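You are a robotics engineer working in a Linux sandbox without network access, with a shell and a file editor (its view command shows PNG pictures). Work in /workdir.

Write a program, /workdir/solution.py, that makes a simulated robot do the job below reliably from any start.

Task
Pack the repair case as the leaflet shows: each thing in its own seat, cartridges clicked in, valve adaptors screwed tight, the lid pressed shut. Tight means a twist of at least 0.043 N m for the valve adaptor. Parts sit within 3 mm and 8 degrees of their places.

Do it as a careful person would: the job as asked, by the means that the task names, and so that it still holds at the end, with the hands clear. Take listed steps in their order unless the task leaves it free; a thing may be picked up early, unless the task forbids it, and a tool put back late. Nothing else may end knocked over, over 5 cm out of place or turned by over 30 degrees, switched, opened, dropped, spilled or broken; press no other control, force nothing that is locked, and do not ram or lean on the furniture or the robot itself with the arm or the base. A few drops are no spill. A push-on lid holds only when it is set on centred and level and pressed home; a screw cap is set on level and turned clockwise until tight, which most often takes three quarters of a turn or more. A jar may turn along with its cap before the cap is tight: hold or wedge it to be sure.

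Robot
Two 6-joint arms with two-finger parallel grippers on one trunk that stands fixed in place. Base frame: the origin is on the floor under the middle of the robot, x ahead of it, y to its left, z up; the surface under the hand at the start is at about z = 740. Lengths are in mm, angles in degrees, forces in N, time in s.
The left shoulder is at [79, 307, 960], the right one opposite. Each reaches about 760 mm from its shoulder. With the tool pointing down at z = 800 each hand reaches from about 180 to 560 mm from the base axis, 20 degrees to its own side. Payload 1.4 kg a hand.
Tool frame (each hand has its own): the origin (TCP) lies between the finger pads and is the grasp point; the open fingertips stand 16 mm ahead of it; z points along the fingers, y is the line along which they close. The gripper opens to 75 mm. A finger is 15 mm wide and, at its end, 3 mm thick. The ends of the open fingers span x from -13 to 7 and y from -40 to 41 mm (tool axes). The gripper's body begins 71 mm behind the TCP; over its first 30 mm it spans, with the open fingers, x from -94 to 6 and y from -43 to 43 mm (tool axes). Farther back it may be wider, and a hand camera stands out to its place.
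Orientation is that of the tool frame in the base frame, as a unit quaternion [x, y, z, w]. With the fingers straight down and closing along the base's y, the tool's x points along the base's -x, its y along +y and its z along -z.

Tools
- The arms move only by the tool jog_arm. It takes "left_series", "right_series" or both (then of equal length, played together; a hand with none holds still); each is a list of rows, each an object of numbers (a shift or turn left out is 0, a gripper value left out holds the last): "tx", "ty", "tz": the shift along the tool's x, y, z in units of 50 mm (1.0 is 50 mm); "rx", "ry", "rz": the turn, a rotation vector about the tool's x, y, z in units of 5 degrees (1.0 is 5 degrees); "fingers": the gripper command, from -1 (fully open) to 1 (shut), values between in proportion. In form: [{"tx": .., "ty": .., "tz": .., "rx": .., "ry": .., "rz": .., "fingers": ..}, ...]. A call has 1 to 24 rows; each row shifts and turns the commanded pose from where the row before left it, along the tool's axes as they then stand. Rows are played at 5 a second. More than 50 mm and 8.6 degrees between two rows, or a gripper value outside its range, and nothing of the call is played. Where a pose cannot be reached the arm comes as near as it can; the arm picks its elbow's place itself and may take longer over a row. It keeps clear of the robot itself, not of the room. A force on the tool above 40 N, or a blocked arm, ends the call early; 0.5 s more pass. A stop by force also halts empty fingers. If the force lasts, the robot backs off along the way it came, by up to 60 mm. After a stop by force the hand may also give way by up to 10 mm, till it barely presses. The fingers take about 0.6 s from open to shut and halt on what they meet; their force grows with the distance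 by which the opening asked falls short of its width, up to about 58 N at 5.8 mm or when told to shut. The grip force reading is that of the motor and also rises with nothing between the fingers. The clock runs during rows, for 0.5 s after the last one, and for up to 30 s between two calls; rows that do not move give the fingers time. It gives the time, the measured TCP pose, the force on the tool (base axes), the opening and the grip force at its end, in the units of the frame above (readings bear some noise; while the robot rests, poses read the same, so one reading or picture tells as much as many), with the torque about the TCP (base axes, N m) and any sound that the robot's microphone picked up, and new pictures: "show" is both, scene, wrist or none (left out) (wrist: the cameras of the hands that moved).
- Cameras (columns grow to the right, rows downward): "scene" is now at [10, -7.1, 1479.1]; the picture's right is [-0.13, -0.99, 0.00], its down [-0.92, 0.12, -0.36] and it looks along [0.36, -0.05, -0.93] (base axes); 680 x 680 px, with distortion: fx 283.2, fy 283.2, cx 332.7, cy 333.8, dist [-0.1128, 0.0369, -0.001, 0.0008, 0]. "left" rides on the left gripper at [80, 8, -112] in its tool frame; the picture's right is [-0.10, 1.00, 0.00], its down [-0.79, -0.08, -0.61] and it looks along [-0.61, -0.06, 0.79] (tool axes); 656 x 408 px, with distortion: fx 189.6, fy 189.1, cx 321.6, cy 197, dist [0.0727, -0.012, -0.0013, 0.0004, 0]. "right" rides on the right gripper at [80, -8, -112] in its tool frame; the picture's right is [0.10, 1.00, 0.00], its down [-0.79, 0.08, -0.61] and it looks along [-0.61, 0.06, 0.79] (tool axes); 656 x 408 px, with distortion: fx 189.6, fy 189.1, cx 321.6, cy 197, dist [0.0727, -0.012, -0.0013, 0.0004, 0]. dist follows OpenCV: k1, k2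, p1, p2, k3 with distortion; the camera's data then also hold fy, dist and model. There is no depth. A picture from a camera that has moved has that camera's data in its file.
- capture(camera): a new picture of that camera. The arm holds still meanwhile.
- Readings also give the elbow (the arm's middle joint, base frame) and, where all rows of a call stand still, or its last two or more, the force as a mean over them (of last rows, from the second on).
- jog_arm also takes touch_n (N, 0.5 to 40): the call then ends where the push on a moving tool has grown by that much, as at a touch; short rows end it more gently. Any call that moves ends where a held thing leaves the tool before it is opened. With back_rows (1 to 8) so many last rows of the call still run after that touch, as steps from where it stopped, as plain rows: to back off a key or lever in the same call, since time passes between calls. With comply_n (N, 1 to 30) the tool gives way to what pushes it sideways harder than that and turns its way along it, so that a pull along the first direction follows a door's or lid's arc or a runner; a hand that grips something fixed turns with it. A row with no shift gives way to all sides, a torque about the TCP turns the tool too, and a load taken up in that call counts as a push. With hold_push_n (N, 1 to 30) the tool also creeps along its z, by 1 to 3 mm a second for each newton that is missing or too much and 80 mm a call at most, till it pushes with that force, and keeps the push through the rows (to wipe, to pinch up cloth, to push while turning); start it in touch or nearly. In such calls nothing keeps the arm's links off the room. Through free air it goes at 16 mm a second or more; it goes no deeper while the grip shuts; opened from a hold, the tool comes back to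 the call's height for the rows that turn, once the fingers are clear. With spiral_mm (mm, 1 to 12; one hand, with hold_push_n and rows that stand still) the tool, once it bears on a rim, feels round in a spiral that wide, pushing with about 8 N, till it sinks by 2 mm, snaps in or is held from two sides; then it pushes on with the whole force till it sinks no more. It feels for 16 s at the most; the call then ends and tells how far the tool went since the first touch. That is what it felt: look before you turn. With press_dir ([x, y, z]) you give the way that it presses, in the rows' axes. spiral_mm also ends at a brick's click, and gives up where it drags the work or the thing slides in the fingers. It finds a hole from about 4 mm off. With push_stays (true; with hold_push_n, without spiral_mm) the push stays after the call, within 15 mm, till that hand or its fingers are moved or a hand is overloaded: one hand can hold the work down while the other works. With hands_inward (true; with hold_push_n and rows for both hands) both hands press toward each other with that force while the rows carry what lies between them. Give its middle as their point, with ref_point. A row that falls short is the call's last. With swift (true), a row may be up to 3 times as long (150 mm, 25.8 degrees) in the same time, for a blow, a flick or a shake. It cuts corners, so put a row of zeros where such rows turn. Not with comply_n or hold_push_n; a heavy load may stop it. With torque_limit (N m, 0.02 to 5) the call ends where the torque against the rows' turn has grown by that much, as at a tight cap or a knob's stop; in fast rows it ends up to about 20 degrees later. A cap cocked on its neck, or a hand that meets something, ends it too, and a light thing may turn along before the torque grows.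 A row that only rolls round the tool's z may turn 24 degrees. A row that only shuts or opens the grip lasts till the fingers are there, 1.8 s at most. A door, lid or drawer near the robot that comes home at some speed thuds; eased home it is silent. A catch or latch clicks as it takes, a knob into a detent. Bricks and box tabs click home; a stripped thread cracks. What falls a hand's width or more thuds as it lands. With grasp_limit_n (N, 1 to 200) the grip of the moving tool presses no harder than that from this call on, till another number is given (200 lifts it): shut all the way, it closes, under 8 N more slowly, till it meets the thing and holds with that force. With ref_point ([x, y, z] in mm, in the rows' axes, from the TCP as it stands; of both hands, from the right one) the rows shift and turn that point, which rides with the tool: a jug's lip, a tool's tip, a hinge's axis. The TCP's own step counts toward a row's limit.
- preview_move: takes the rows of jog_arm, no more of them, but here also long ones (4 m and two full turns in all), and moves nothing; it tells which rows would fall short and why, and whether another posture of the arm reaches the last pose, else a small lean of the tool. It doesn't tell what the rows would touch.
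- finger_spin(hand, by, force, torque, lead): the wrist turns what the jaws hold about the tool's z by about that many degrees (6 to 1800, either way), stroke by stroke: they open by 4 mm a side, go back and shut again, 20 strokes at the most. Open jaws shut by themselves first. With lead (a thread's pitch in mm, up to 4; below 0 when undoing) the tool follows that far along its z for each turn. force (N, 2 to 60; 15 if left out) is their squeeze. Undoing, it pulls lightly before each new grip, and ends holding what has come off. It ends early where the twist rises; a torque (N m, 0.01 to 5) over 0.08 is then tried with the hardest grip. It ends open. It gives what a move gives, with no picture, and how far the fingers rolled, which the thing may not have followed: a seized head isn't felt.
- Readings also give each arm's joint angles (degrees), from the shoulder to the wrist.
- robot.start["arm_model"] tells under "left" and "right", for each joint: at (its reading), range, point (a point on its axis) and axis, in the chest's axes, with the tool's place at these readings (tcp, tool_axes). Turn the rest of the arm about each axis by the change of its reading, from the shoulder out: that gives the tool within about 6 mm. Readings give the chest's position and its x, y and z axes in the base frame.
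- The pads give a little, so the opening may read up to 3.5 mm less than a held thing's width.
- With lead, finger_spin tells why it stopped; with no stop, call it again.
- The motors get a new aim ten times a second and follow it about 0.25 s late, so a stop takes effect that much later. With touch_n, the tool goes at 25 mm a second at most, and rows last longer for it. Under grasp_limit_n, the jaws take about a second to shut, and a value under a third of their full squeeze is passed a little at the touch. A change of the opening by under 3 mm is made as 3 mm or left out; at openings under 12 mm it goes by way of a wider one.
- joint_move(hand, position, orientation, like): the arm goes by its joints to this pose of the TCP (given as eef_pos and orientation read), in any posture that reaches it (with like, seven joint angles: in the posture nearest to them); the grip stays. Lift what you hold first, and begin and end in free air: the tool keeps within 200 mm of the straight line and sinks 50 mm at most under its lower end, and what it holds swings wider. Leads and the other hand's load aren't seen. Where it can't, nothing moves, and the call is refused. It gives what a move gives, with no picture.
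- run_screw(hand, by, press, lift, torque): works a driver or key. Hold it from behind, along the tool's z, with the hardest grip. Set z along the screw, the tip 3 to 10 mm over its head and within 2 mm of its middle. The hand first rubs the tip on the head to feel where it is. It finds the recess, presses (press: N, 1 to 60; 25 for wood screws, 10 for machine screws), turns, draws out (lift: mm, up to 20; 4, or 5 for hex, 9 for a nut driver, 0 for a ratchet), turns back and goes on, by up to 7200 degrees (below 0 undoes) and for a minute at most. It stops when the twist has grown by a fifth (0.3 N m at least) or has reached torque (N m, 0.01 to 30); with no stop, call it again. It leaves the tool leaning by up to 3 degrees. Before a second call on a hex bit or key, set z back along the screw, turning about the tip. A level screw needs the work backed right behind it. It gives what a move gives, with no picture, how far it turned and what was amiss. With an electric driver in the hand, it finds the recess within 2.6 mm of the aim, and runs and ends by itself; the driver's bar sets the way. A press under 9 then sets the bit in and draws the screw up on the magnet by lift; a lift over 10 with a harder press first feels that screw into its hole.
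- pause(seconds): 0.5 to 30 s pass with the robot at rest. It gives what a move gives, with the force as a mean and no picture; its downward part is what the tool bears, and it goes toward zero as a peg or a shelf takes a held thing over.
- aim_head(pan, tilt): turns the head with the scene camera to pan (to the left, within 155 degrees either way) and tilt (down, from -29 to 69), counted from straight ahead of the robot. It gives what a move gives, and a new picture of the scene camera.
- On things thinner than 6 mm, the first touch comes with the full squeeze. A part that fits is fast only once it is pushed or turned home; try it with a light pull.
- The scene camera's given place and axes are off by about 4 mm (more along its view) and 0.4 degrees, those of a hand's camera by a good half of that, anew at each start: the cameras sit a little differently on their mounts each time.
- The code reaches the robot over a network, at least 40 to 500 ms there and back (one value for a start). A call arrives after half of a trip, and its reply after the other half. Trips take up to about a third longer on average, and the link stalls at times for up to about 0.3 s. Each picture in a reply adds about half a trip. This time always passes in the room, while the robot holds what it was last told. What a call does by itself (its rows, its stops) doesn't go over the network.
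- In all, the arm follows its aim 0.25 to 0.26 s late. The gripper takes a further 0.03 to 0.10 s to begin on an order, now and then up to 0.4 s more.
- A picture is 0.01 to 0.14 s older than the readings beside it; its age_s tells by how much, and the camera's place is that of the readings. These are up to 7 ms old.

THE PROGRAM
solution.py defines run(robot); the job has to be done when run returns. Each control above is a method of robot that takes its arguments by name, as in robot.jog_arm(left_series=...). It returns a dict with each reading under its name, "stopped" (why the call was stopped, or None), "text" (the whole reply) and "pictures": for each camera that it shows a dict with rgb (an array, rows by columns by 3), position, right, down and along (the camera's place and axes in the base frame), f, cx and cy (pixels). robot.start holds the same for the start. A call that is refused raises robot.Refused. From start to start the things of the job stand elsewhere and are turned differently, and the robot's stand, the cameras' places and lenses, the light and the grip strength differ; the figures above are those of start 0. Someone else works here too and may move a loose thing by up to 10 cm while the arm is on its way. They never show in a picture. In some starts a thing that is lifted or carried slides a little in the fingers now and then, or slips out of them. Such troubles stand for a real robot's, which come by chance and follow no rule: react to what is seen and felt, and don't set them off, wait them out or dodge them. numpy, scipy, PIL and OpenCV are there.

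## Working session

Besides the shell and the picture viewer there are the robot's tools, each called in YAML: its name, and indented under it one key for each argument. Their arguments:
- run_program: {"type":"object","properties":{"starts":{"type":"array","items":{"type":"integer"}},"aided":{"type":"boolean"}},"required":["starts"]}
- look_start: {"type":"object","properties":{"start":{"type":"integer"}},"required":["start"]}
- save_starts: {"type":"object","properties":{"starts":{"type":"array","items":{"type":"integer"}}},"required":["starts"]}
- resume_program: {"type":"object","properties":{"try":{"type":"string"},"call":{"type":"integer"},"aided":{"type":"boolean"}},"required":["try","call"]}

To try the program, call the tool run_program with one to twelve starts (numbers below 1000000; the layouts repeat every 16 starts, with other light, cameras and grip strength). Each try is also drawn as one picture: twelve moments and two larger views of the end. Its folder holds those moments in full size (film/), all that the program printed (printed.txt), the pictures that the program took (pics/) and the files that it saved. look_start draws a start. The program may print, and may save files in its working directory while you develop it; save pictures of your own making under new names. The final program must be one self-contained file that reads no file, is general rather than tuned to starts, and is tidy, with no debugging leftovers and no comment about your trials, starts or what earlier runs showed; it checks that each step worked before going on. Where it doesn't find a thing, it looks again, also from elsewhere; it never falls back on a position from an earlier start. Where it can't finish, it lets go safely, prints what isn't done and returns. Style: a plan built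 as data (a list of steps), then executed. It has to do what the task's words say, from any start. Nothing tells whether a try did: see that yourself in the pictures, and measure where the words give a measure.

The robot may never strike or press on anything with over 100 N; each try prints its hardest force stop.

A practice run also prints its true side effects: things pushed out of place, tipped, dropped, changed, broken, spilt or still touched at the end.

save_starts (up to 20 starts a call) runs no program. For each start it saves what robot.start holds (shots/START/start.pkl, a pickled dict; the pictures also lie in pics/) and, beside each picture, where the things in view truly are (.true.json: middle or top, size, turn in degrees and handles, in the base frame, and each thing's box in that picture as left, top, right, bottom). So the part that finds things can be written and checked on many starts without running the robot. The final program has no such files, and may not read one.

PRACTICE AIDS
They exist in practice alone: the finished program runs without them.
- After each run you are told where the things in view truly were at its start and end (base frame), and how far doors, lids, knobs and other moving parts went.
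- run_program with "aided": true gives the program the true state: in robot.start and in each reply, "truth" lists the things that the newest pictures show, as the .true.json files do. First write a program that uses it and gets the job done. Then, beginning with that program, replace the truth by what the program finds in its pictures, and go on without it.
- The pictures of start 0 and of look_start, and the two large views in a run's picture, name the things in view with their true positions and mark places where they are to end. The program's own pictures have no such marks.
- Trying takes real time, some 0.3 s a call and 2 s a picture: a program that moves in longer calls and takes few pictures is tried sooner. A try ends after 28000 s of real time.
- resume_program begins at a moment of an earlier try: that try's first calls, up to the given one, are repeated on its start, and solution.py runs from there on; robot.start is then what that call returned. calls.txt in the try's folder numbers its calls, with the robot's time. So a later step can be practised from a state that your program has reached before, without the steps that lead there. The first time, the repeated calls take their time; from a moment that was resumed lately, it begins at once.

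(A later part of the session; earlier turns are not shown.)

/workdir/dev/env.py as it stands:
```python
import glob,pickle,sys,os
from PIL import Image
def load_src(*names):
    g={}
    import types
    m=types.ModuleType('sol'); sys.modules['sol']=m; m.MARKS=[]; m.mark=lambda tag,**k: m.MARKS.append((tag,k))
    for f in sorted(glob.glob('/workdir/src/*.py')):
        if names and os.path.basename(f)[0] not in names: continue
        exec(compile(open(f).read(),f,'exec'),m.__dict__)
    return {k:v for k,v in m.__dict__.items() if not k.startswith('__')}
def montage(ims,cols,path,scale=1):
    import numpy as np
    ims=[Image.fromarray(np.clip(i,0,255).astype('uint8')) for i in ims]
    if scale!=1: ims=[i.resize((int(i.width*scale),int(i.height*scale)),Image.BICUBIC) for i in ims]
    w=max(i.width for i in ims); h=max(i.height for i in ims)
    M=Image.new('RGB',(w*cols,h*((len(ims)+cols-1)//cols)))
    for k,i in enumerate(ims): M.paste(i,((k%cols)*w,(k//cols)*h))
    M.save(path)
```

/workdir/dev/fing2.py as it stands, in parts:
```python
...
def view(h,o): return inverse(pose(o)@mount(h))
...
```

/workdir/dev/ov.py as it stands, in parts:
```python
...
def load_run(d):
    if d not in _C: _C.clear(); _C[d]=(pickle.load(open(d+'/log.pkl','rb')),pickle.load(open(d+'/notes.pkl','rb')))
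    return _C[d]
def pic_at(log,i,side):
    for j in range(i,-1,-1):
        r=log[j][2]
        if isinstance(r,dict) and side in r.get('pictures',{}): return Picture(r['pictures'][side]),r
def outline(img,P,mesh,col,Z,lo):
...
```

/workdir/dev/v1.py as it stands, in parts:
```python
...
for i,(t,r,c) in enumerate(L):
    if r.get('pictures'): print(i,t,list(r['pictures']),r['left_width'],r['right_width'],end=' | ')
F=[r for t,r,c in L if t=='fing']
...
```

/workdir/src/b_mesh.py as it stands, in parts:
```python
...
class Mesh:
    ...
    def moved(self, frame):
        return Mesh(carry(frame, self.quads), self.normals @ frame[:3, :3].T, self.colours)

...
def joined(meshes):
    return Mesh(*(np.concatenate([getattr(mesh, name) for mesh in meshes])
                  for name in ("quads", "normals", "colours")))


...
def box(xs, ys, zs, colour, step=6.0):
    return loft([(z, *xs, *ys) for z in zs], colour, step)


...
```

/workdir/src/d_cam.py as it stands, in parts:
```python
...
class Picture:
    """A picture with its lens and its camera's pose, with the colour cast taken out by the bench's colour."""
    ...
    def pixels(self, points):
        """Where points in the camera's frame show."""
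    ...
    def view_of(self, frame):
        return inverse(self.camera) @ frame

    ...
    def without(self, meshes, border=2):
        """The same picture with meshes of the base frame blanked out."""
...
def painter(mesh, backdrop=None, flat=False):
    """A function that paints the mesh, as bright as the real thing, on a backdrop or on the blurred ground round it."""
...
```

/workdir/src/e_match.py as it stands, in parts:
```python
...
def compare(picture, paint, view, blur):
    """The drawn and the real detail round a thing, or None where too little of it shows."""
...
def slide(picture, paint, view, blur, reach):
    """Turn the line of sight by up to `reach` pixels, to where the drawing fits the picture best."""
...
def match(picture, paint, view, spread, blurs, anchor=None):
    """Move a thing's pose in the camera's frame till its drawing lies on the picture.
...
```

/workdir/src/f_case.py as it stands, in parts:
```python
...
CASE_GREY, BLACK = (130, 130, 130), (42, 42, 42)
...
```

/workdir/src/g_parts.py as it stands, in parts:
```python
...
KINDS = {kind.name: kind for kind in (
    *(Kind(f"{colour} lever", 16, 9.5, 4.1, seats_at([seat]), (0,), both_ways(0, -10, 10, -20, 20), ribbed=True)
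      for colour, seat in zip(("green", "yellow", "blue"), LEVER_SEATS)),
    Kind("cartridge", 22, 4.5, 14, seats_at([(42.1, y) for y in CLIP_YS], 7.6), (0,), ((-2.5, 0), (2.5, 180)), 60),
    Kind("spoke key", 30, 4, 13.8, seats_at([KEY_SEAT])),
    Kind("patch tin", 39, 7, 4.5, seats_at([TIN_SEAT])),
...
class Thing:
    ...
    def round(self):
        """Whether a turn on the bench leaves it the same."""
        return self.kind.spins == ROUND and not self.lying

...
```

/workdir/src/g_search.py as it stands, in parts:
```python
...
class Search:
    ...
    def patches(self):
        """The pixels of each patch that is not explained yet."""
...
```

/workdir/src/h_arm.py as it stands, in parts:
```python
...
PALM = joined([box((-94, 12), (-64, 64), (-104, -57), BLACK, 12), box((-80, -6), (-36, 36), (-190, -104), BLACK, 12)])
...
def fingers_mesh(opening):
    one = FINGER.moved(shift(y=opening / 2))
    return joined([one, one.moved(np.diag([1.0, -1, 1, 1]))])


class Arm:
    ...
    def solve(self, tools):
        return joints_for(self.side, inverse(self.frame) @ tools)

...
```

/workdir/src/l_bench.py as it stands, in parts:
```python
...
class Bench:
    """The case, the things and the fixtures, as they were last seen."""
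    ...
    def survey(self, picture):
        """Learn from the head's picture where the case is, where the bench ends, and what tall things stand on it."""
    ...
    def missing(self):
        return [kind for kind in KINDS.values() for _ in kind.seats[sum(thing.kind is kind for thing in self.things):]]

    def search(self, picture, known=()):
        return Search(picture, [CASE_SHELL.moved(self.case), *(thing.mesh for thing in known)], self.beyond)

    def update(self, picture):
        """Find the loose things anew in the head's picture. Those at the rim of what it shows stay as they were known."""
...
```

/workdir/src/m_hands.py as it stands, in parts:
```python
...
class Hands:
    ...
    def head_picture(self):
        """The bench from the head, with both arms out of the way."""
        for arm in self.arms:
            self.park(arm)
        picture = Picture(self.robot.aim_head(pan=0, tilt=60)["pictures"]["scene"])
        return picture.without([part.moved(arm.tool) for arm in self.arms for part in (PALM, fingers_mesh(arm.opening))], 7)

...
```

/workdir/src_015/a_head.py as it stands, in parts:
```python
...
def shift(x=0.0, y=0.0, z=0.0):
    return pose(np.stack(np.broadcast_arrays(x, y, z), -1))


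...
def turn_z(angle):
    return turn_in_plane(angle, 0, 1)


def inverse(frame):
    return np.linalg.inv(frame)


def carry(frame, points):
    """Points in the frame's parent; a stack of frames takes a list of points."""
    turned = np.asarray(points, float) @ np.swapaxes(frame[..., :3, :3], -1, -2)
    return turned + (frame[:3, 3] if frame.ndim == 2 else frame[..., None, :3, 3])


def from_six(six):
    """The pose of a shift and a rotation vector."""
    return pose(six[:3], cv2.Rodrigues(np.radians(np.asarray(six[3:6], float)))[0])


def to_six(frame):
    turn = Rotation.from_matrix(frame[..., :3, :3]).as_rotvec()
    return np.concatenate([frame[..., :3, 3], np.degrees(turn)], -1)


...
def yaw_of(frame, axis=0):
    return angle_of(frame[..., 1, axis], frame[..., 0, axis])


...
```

View /workdir/v/a.png

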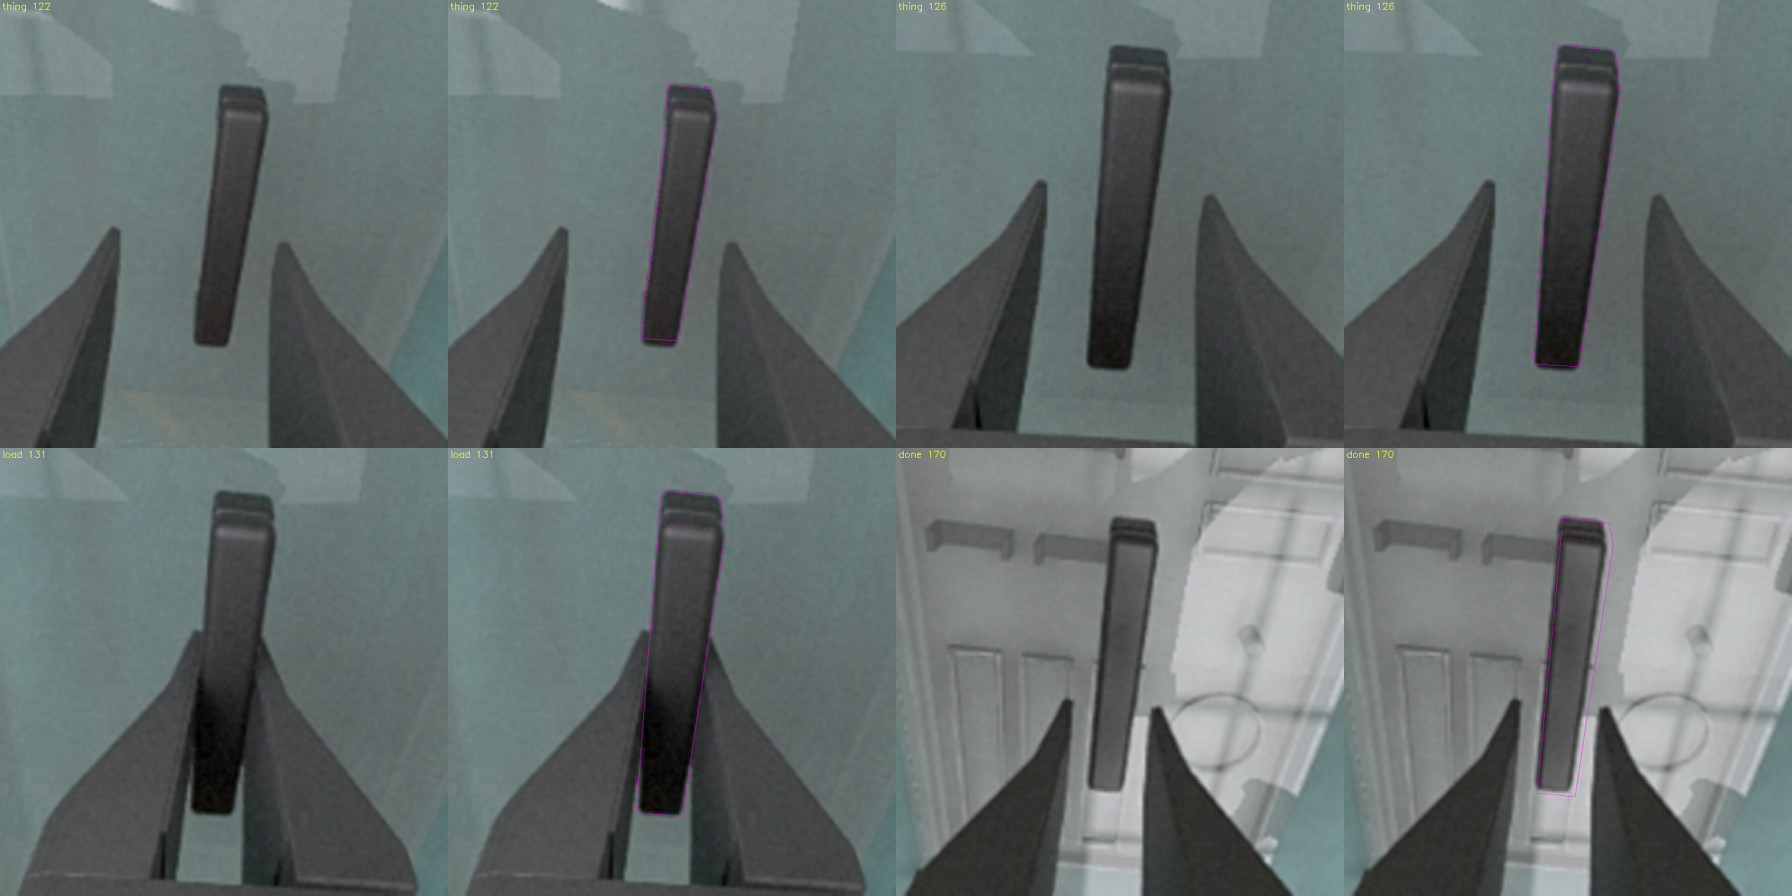

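```bash
cd /workdir/dev; cat > gfit.py <<'E'
from ov import *
def full(x,d): Z=np.zeros((408,656,3),'f4'); Z[d.window]=x; return Z
def gfit(f,p,V,iters=6,prior=2.):
    """V: list of [P,view,anchor,spread]"""
    p=np.array(p,float); p0=p.copy(); k=len(p)
    for it in range(iters):
        mesh=f(p); H=np.eye(k)/prior**2; g=-(p-p0)/prior**2; sc=[]
        for x in V:
            P,v,v0,sp=x; m=match(P,painter(mesh),v,sp,(1,.8,.7),v0); x[1]=v=m.view; sc.append(m.score)
            d,want,real,us=compare(P,painter(mesh),v,.7); W=full(want,d); U=full(us[...,None]*1.,d)[...,0]>0; R=full(real,d); cols=[]
            for j in range(k+6):
                a=[]
                for h in(.4,-.4):
                    d2,w2,_,_=compare(P,painter(f(p+h*np.eye(k)[j]) if j<k else mesh),v if j<k else v@from_six(h*np.eye(6)[j-k]),.7); a.append(full(w2,d2)[U].ravel())
                cols.append((a[0]-a[1])/.8)
            Jc=np.array(cols).T; e=(R[U]*np.sqrt((W[U]**2).sum()/(R[U]**2).sum())-W[U]).ravel(); wt=1/(1+(e/.1)**2)/.1**2/10
            h=(Jc.T*wt)@Jc; gg=(Jc.T*wt)@e; pr=np.diag(1/np.array(sp,float)**2); h[k:,k:]+=pr; gg[k:]-=pr@to_six(inverse(v0)@v)
            s=h[:k,k:]@np.linalg.inv(h[k:,k:]); H+=h[:k,:k]-s@h[k:,:k]; g+=gg[:k]-s@gg[k:]
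        p+=np.clip(np.linalg.solve(H,g),-1.5,1.5)
    print(np.round(sc,2).tolist(),'p',p.round(2).tolist(),'sd',np.sqrt(np.diag(np.linalg.inv(H))).round(2).tolist()); return p
E
cat > tmp.py <<'E'
from gfit import *
def f(p):
    L,W,z0,z1,a,b,w=p
    return joined([box((-L,L),(-W,W),(z0,z1),BLACK),*(box(xs,(-w,w),(0,z0),BLACK) for xs in((-b,-a),(a,b)))])
V=[]; p=[44,7,16,24,34,44,7]
for s in (3,13):
    log,notes=load_run(f'../runs/018_start{s}')
    for t,i,k in notes:
        if k.get('kind')=='lid' and t in('lidview','thing') and not(s==3 and t=='thing'):
            P,r=pic_at(log,i,k['side']); P.camera=k['camera']; T=k['found']@shift(z=38)
            P=P.without([m.moved(k['tool']) for m in(PALM,fingers_mesh(r['right_width']))],1)
            pa=painter(f(p)); v=slide(P,pa,P.view_of(T),2,25); m=match(P,pa,v,[15,15,8,.5,.5,8],(2,1.2,.8,.7))
            sp=[15,15,8,.7,.7,8]; an=m.view
            if i==126: T=(P.camera@m.view); T[2,3]=778; an=P.view_of(T); sp=[15,15,.1,.5,.5,8]
            if m.score>.6: V.append([P,m.view,an,sp])
p=gfit(f,p,V,8,3)
for x in V: print(to_six(x[0].camera@x[1])[2:5],end=' ')
log,notes=load_run('../runs/018_start13')
for t,i,k in notes:
    if t in('done','held') and i in(170,143,158,141,156):
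        P,r=pic_at(log,i,'right'); P.camera=k['camera']; tool=P.camera@inverse(inverse(notes[[n[1] for n in notes].index(126)][2]['tool'])@notes[[n[1] for n in notes].index(126)][2]['camera'])
        P=P.without([m.moved(tool) for m in(PALM,fingers_mesh(r['right_width']))],1)
        C=match(P.without([KINDS['lid'].mesh.moved(k['found'])],4),paint_case,P.view_of(k['case']),[8,8,6,1.5,1.5,3],(3,1.6,1,.7,.7))
        m=match(P,painter(f(p)),P.view_of(k['found']@shift(z=38)),[8,8,8,.3,1.5,2],(2,1.2,.8,.7,.7))
        print('\n',i,round(C.score,2),round(m.score,2),to_six(inverse(C.view)@m.view@turn_z(0 if abs(yaw_of(inverse(C.view)@m.view))<90 else 180)),end='')
E
python3 tmp.py
```

```text
[0.96, 0.95, 0.95, 0.96, 0.84, 0.93, 0.89, 0.92, 0.83, 0.83, 0.89, 0.84] p [45.22, 6.9, 15.61, 22.24, 34.61, 45.49, 6.52] sd [0.19, 0.06, 0.33, 0.33, 0.23, 0.18, 0.11]
[761.7  -4.8  -0.1] [761.   -3.9   0.1] [759.2  -3.9   1.6] [768.7  -3.4   0.5] [777.1  -4.5   0. ] [768.5  -2.9  -0.2] [773.6  -1.5  -0.6] [773.1  -2.5   0.1] [770.3  -3.4  -0.1] [770.9  -3.1  -0.5] [773.2  -0.3   1.1] [778.   -0.5   0.5] 
 141 0.66 0.9 [-2.   1.8 61.8  2.2 -1.8  0.4]
 143 0.61 0.9 [ 0.4 -0.4 46.2  0.2 -3.3  0.2]
 156 0.66 0.89 [-4.9  3.5 62.1  2.5 -1.5  0.5]
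 158 0.61 0.9 [-2.4  0.7 44.4  0.2 -2.5  0.2]
 170 0.63 0.88 [-1.4  0.8 40.8 -0.6 -2.8  0.3]
```

```bash
cd /workdir/dev; cat > tmp.py <<'E'
from gfit import *
def f(p):
    L,W,z0,z1,a,b,w=p
    return joined([box((-L,L),(-W,W),(z0,z1),BLACK),*(box(xs,(-w,w),(0,z0),BLACK) for xs in((-b,-a),(a,b)))])
p=[45.4,7,15.7,22.4,34.7,45.4,6.6]; ims=[]
for s,ids in ((13,(108,110,131,170)),):
    log,notes=load_run(f'../runs/018_start{s}')
    for t,i,k in notes:
        if i in ids and 'camera' in k:
            P,r=pic_at(log,i,k['side']); P.camera=k['camera']; T=k['found']@shift(z=38)
            Q=P.without([m.moved(k['tool']) for m in(PALM,fingers_mesh(r['right_width']))],1)
            pa=painter(f(p)); v=slide(Q,pa,P.view_of(T),2,25); m=match(Q,pa,v,[15,15,8,.5,.5,8],(2,1.2,.8,.7))
            Z=2; g=cv2.GaussianBlur(P.rgb,(0,0),.6); g=(g-cv2.GaussianBlur(g,(0,0),25)*0.7); g=np.clip((g-5)*4.2,0,255)
            img=cv2.resize(g,None,fx=Z,fy=Z).astype(np.uint8)
            for z,c in((0,(255,255,0)),(-34.6,(255,0,255)),(-39.5,(255,0,0))):
                for sx in(-1,1):
                    for sy in(-1,1):
                        u=(P.pixels(carry(m.view,[sx*140.5,sy*83.5,z]))+.5)*Z-.5; cv2.circle(img,u.round().astype(int).tolist(),2,c,-1)
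            ims.append(img[:600,100:1200])
montage(ims,2,'/workdir/v/a.png',0.9)
E
python3 tmp.py
```

```text
(no output)
```

View /workdir/v/a.png

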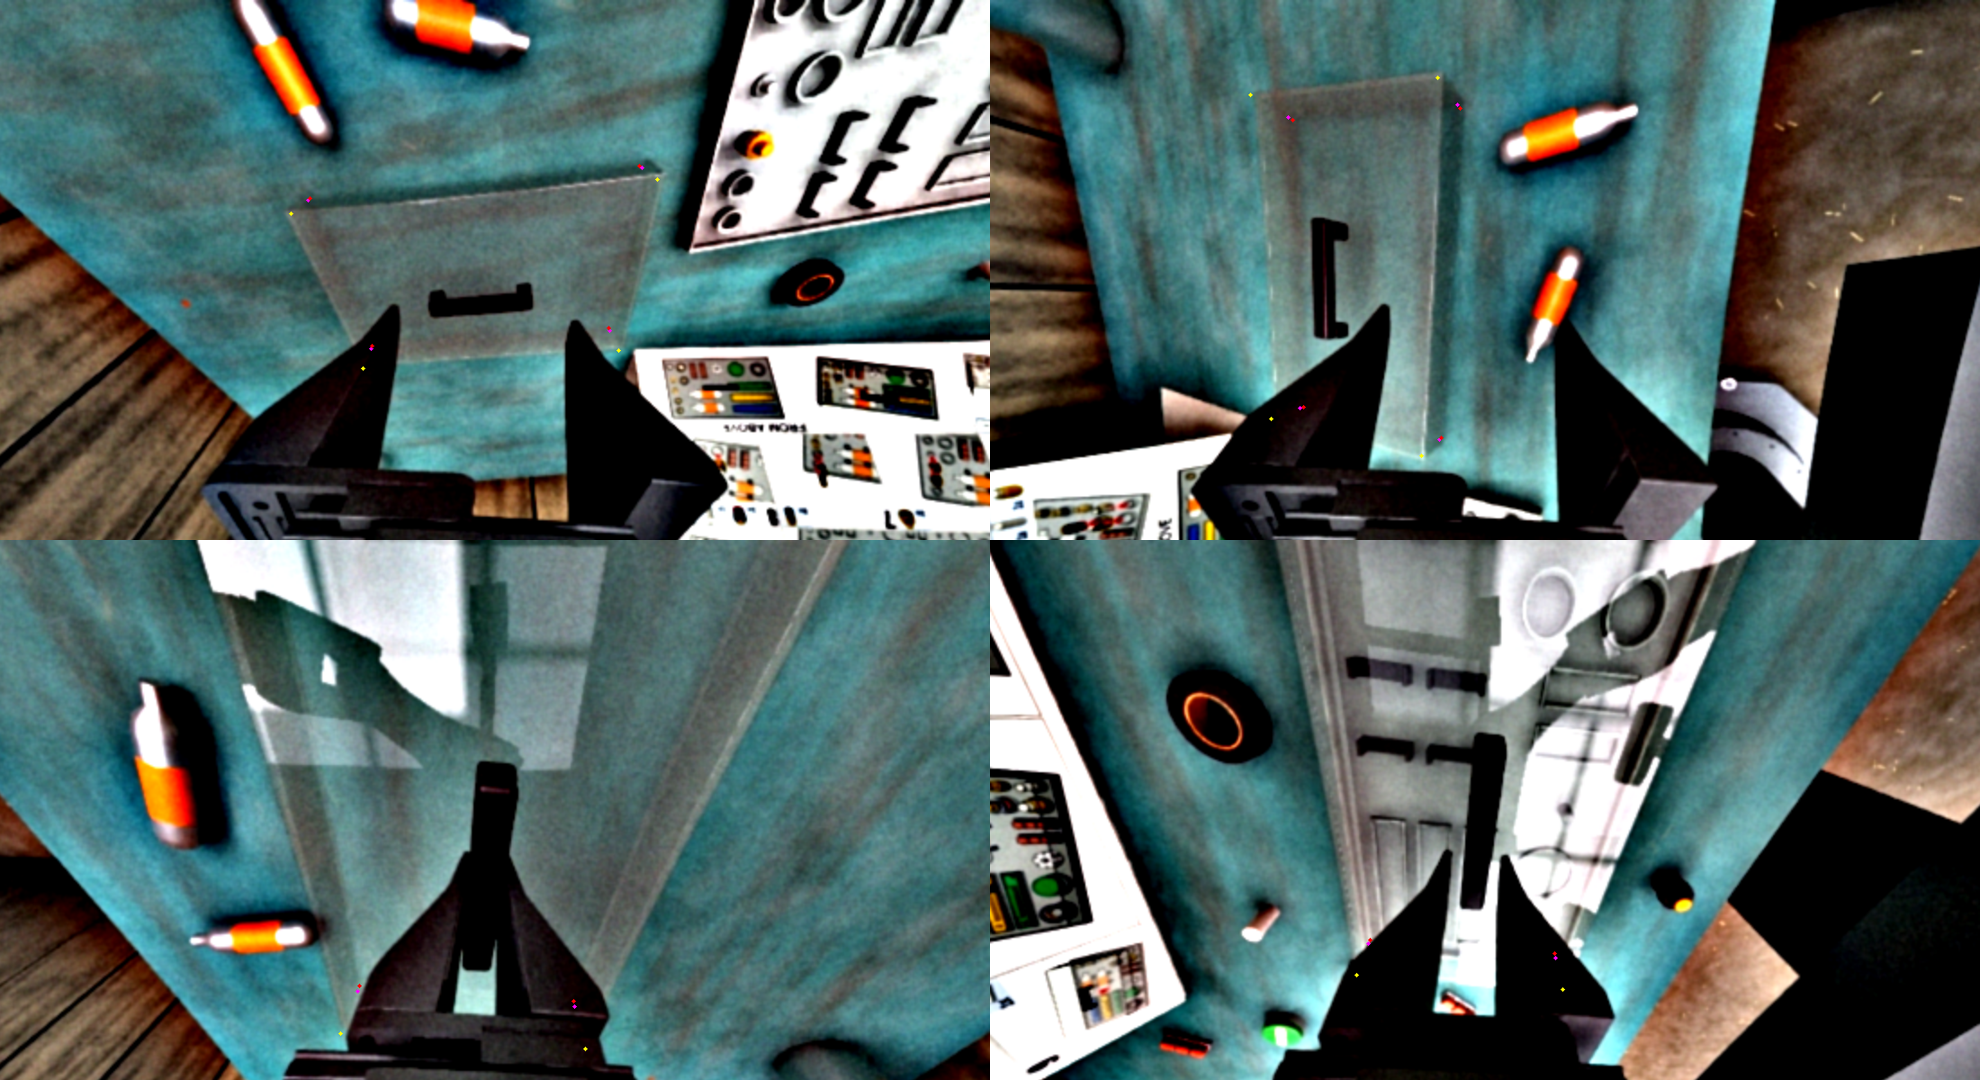

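```bash
cd /workdir
cd dev; cat > tmp.py <<'E'
from ov import *
ims=[]
for s in (3,7):
    log,notes=load_run(f'../runs/018_start{s}')
    H=Picture([l for l in log if l[0]=='aim_head'][0][2]['pictures']['scene']); B=Bench(); B.survey(H); B.update(H)
    print(s,[k.name for k in B.missing()])
    for t,i,k in notes:
        if t=='things': B.case=k['case']
    n=0
    for t,i,k in notes:
        if t=='seek' and n<3:
            n+=1
            P,r=pic_at(log,i,k['side']); P.camera=k['camera']; P=P.without([m.moved(k['tool']) for m in(PALM,fingers_mesh(0))],1)
            S=B.search(P,B.things); img=255*(np.clip(P.rgb,0,255)/255)**.7; img[~S.on_top]*=[1,.6,.6]; img[S.picture.hidden]*=[.6,.6,1]
            for px in S.patches(): img[px[:,1],px[:,0],1]=255
            ims.append(img); print(i,k['finds'])
montage(ims,3,'/workdir/v/a.png')
E
python3 tmp.py
```

```text
3 ['patch tin']
57 []
60 []
64 []
7 ['cartridge', 'cartridge', 'lamp cell', 'chalk', 'glue pot']
60 []
63 [('lamp cell', np.float32(0.93), [172.0, 479.0, 755.0]), ('cartridge', np.float32(0.76), [203.0, 300.0, 751.0]), ('glue pot', np.float32(0.8), [369.0, 330.0, 756.0])]
67 [('lamp cell', np.float32(0.93), [172.0, 479.0, 755.0]), ('cartridge', np.float32(0.76), [203.0, 300.0, 751.0]), ('glue pot', np.float32(0.8), [369.0, 330.0, 756.0]), ('cartridge', np.float32(0.94), [197.0, -267.0, 751.0]), ('cartridge', np.float32(0.91), [177.0, -482.0, 751.0]), ('glue pot', np.float32(0.87), [271.0, -201.0, 750.0])]
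```

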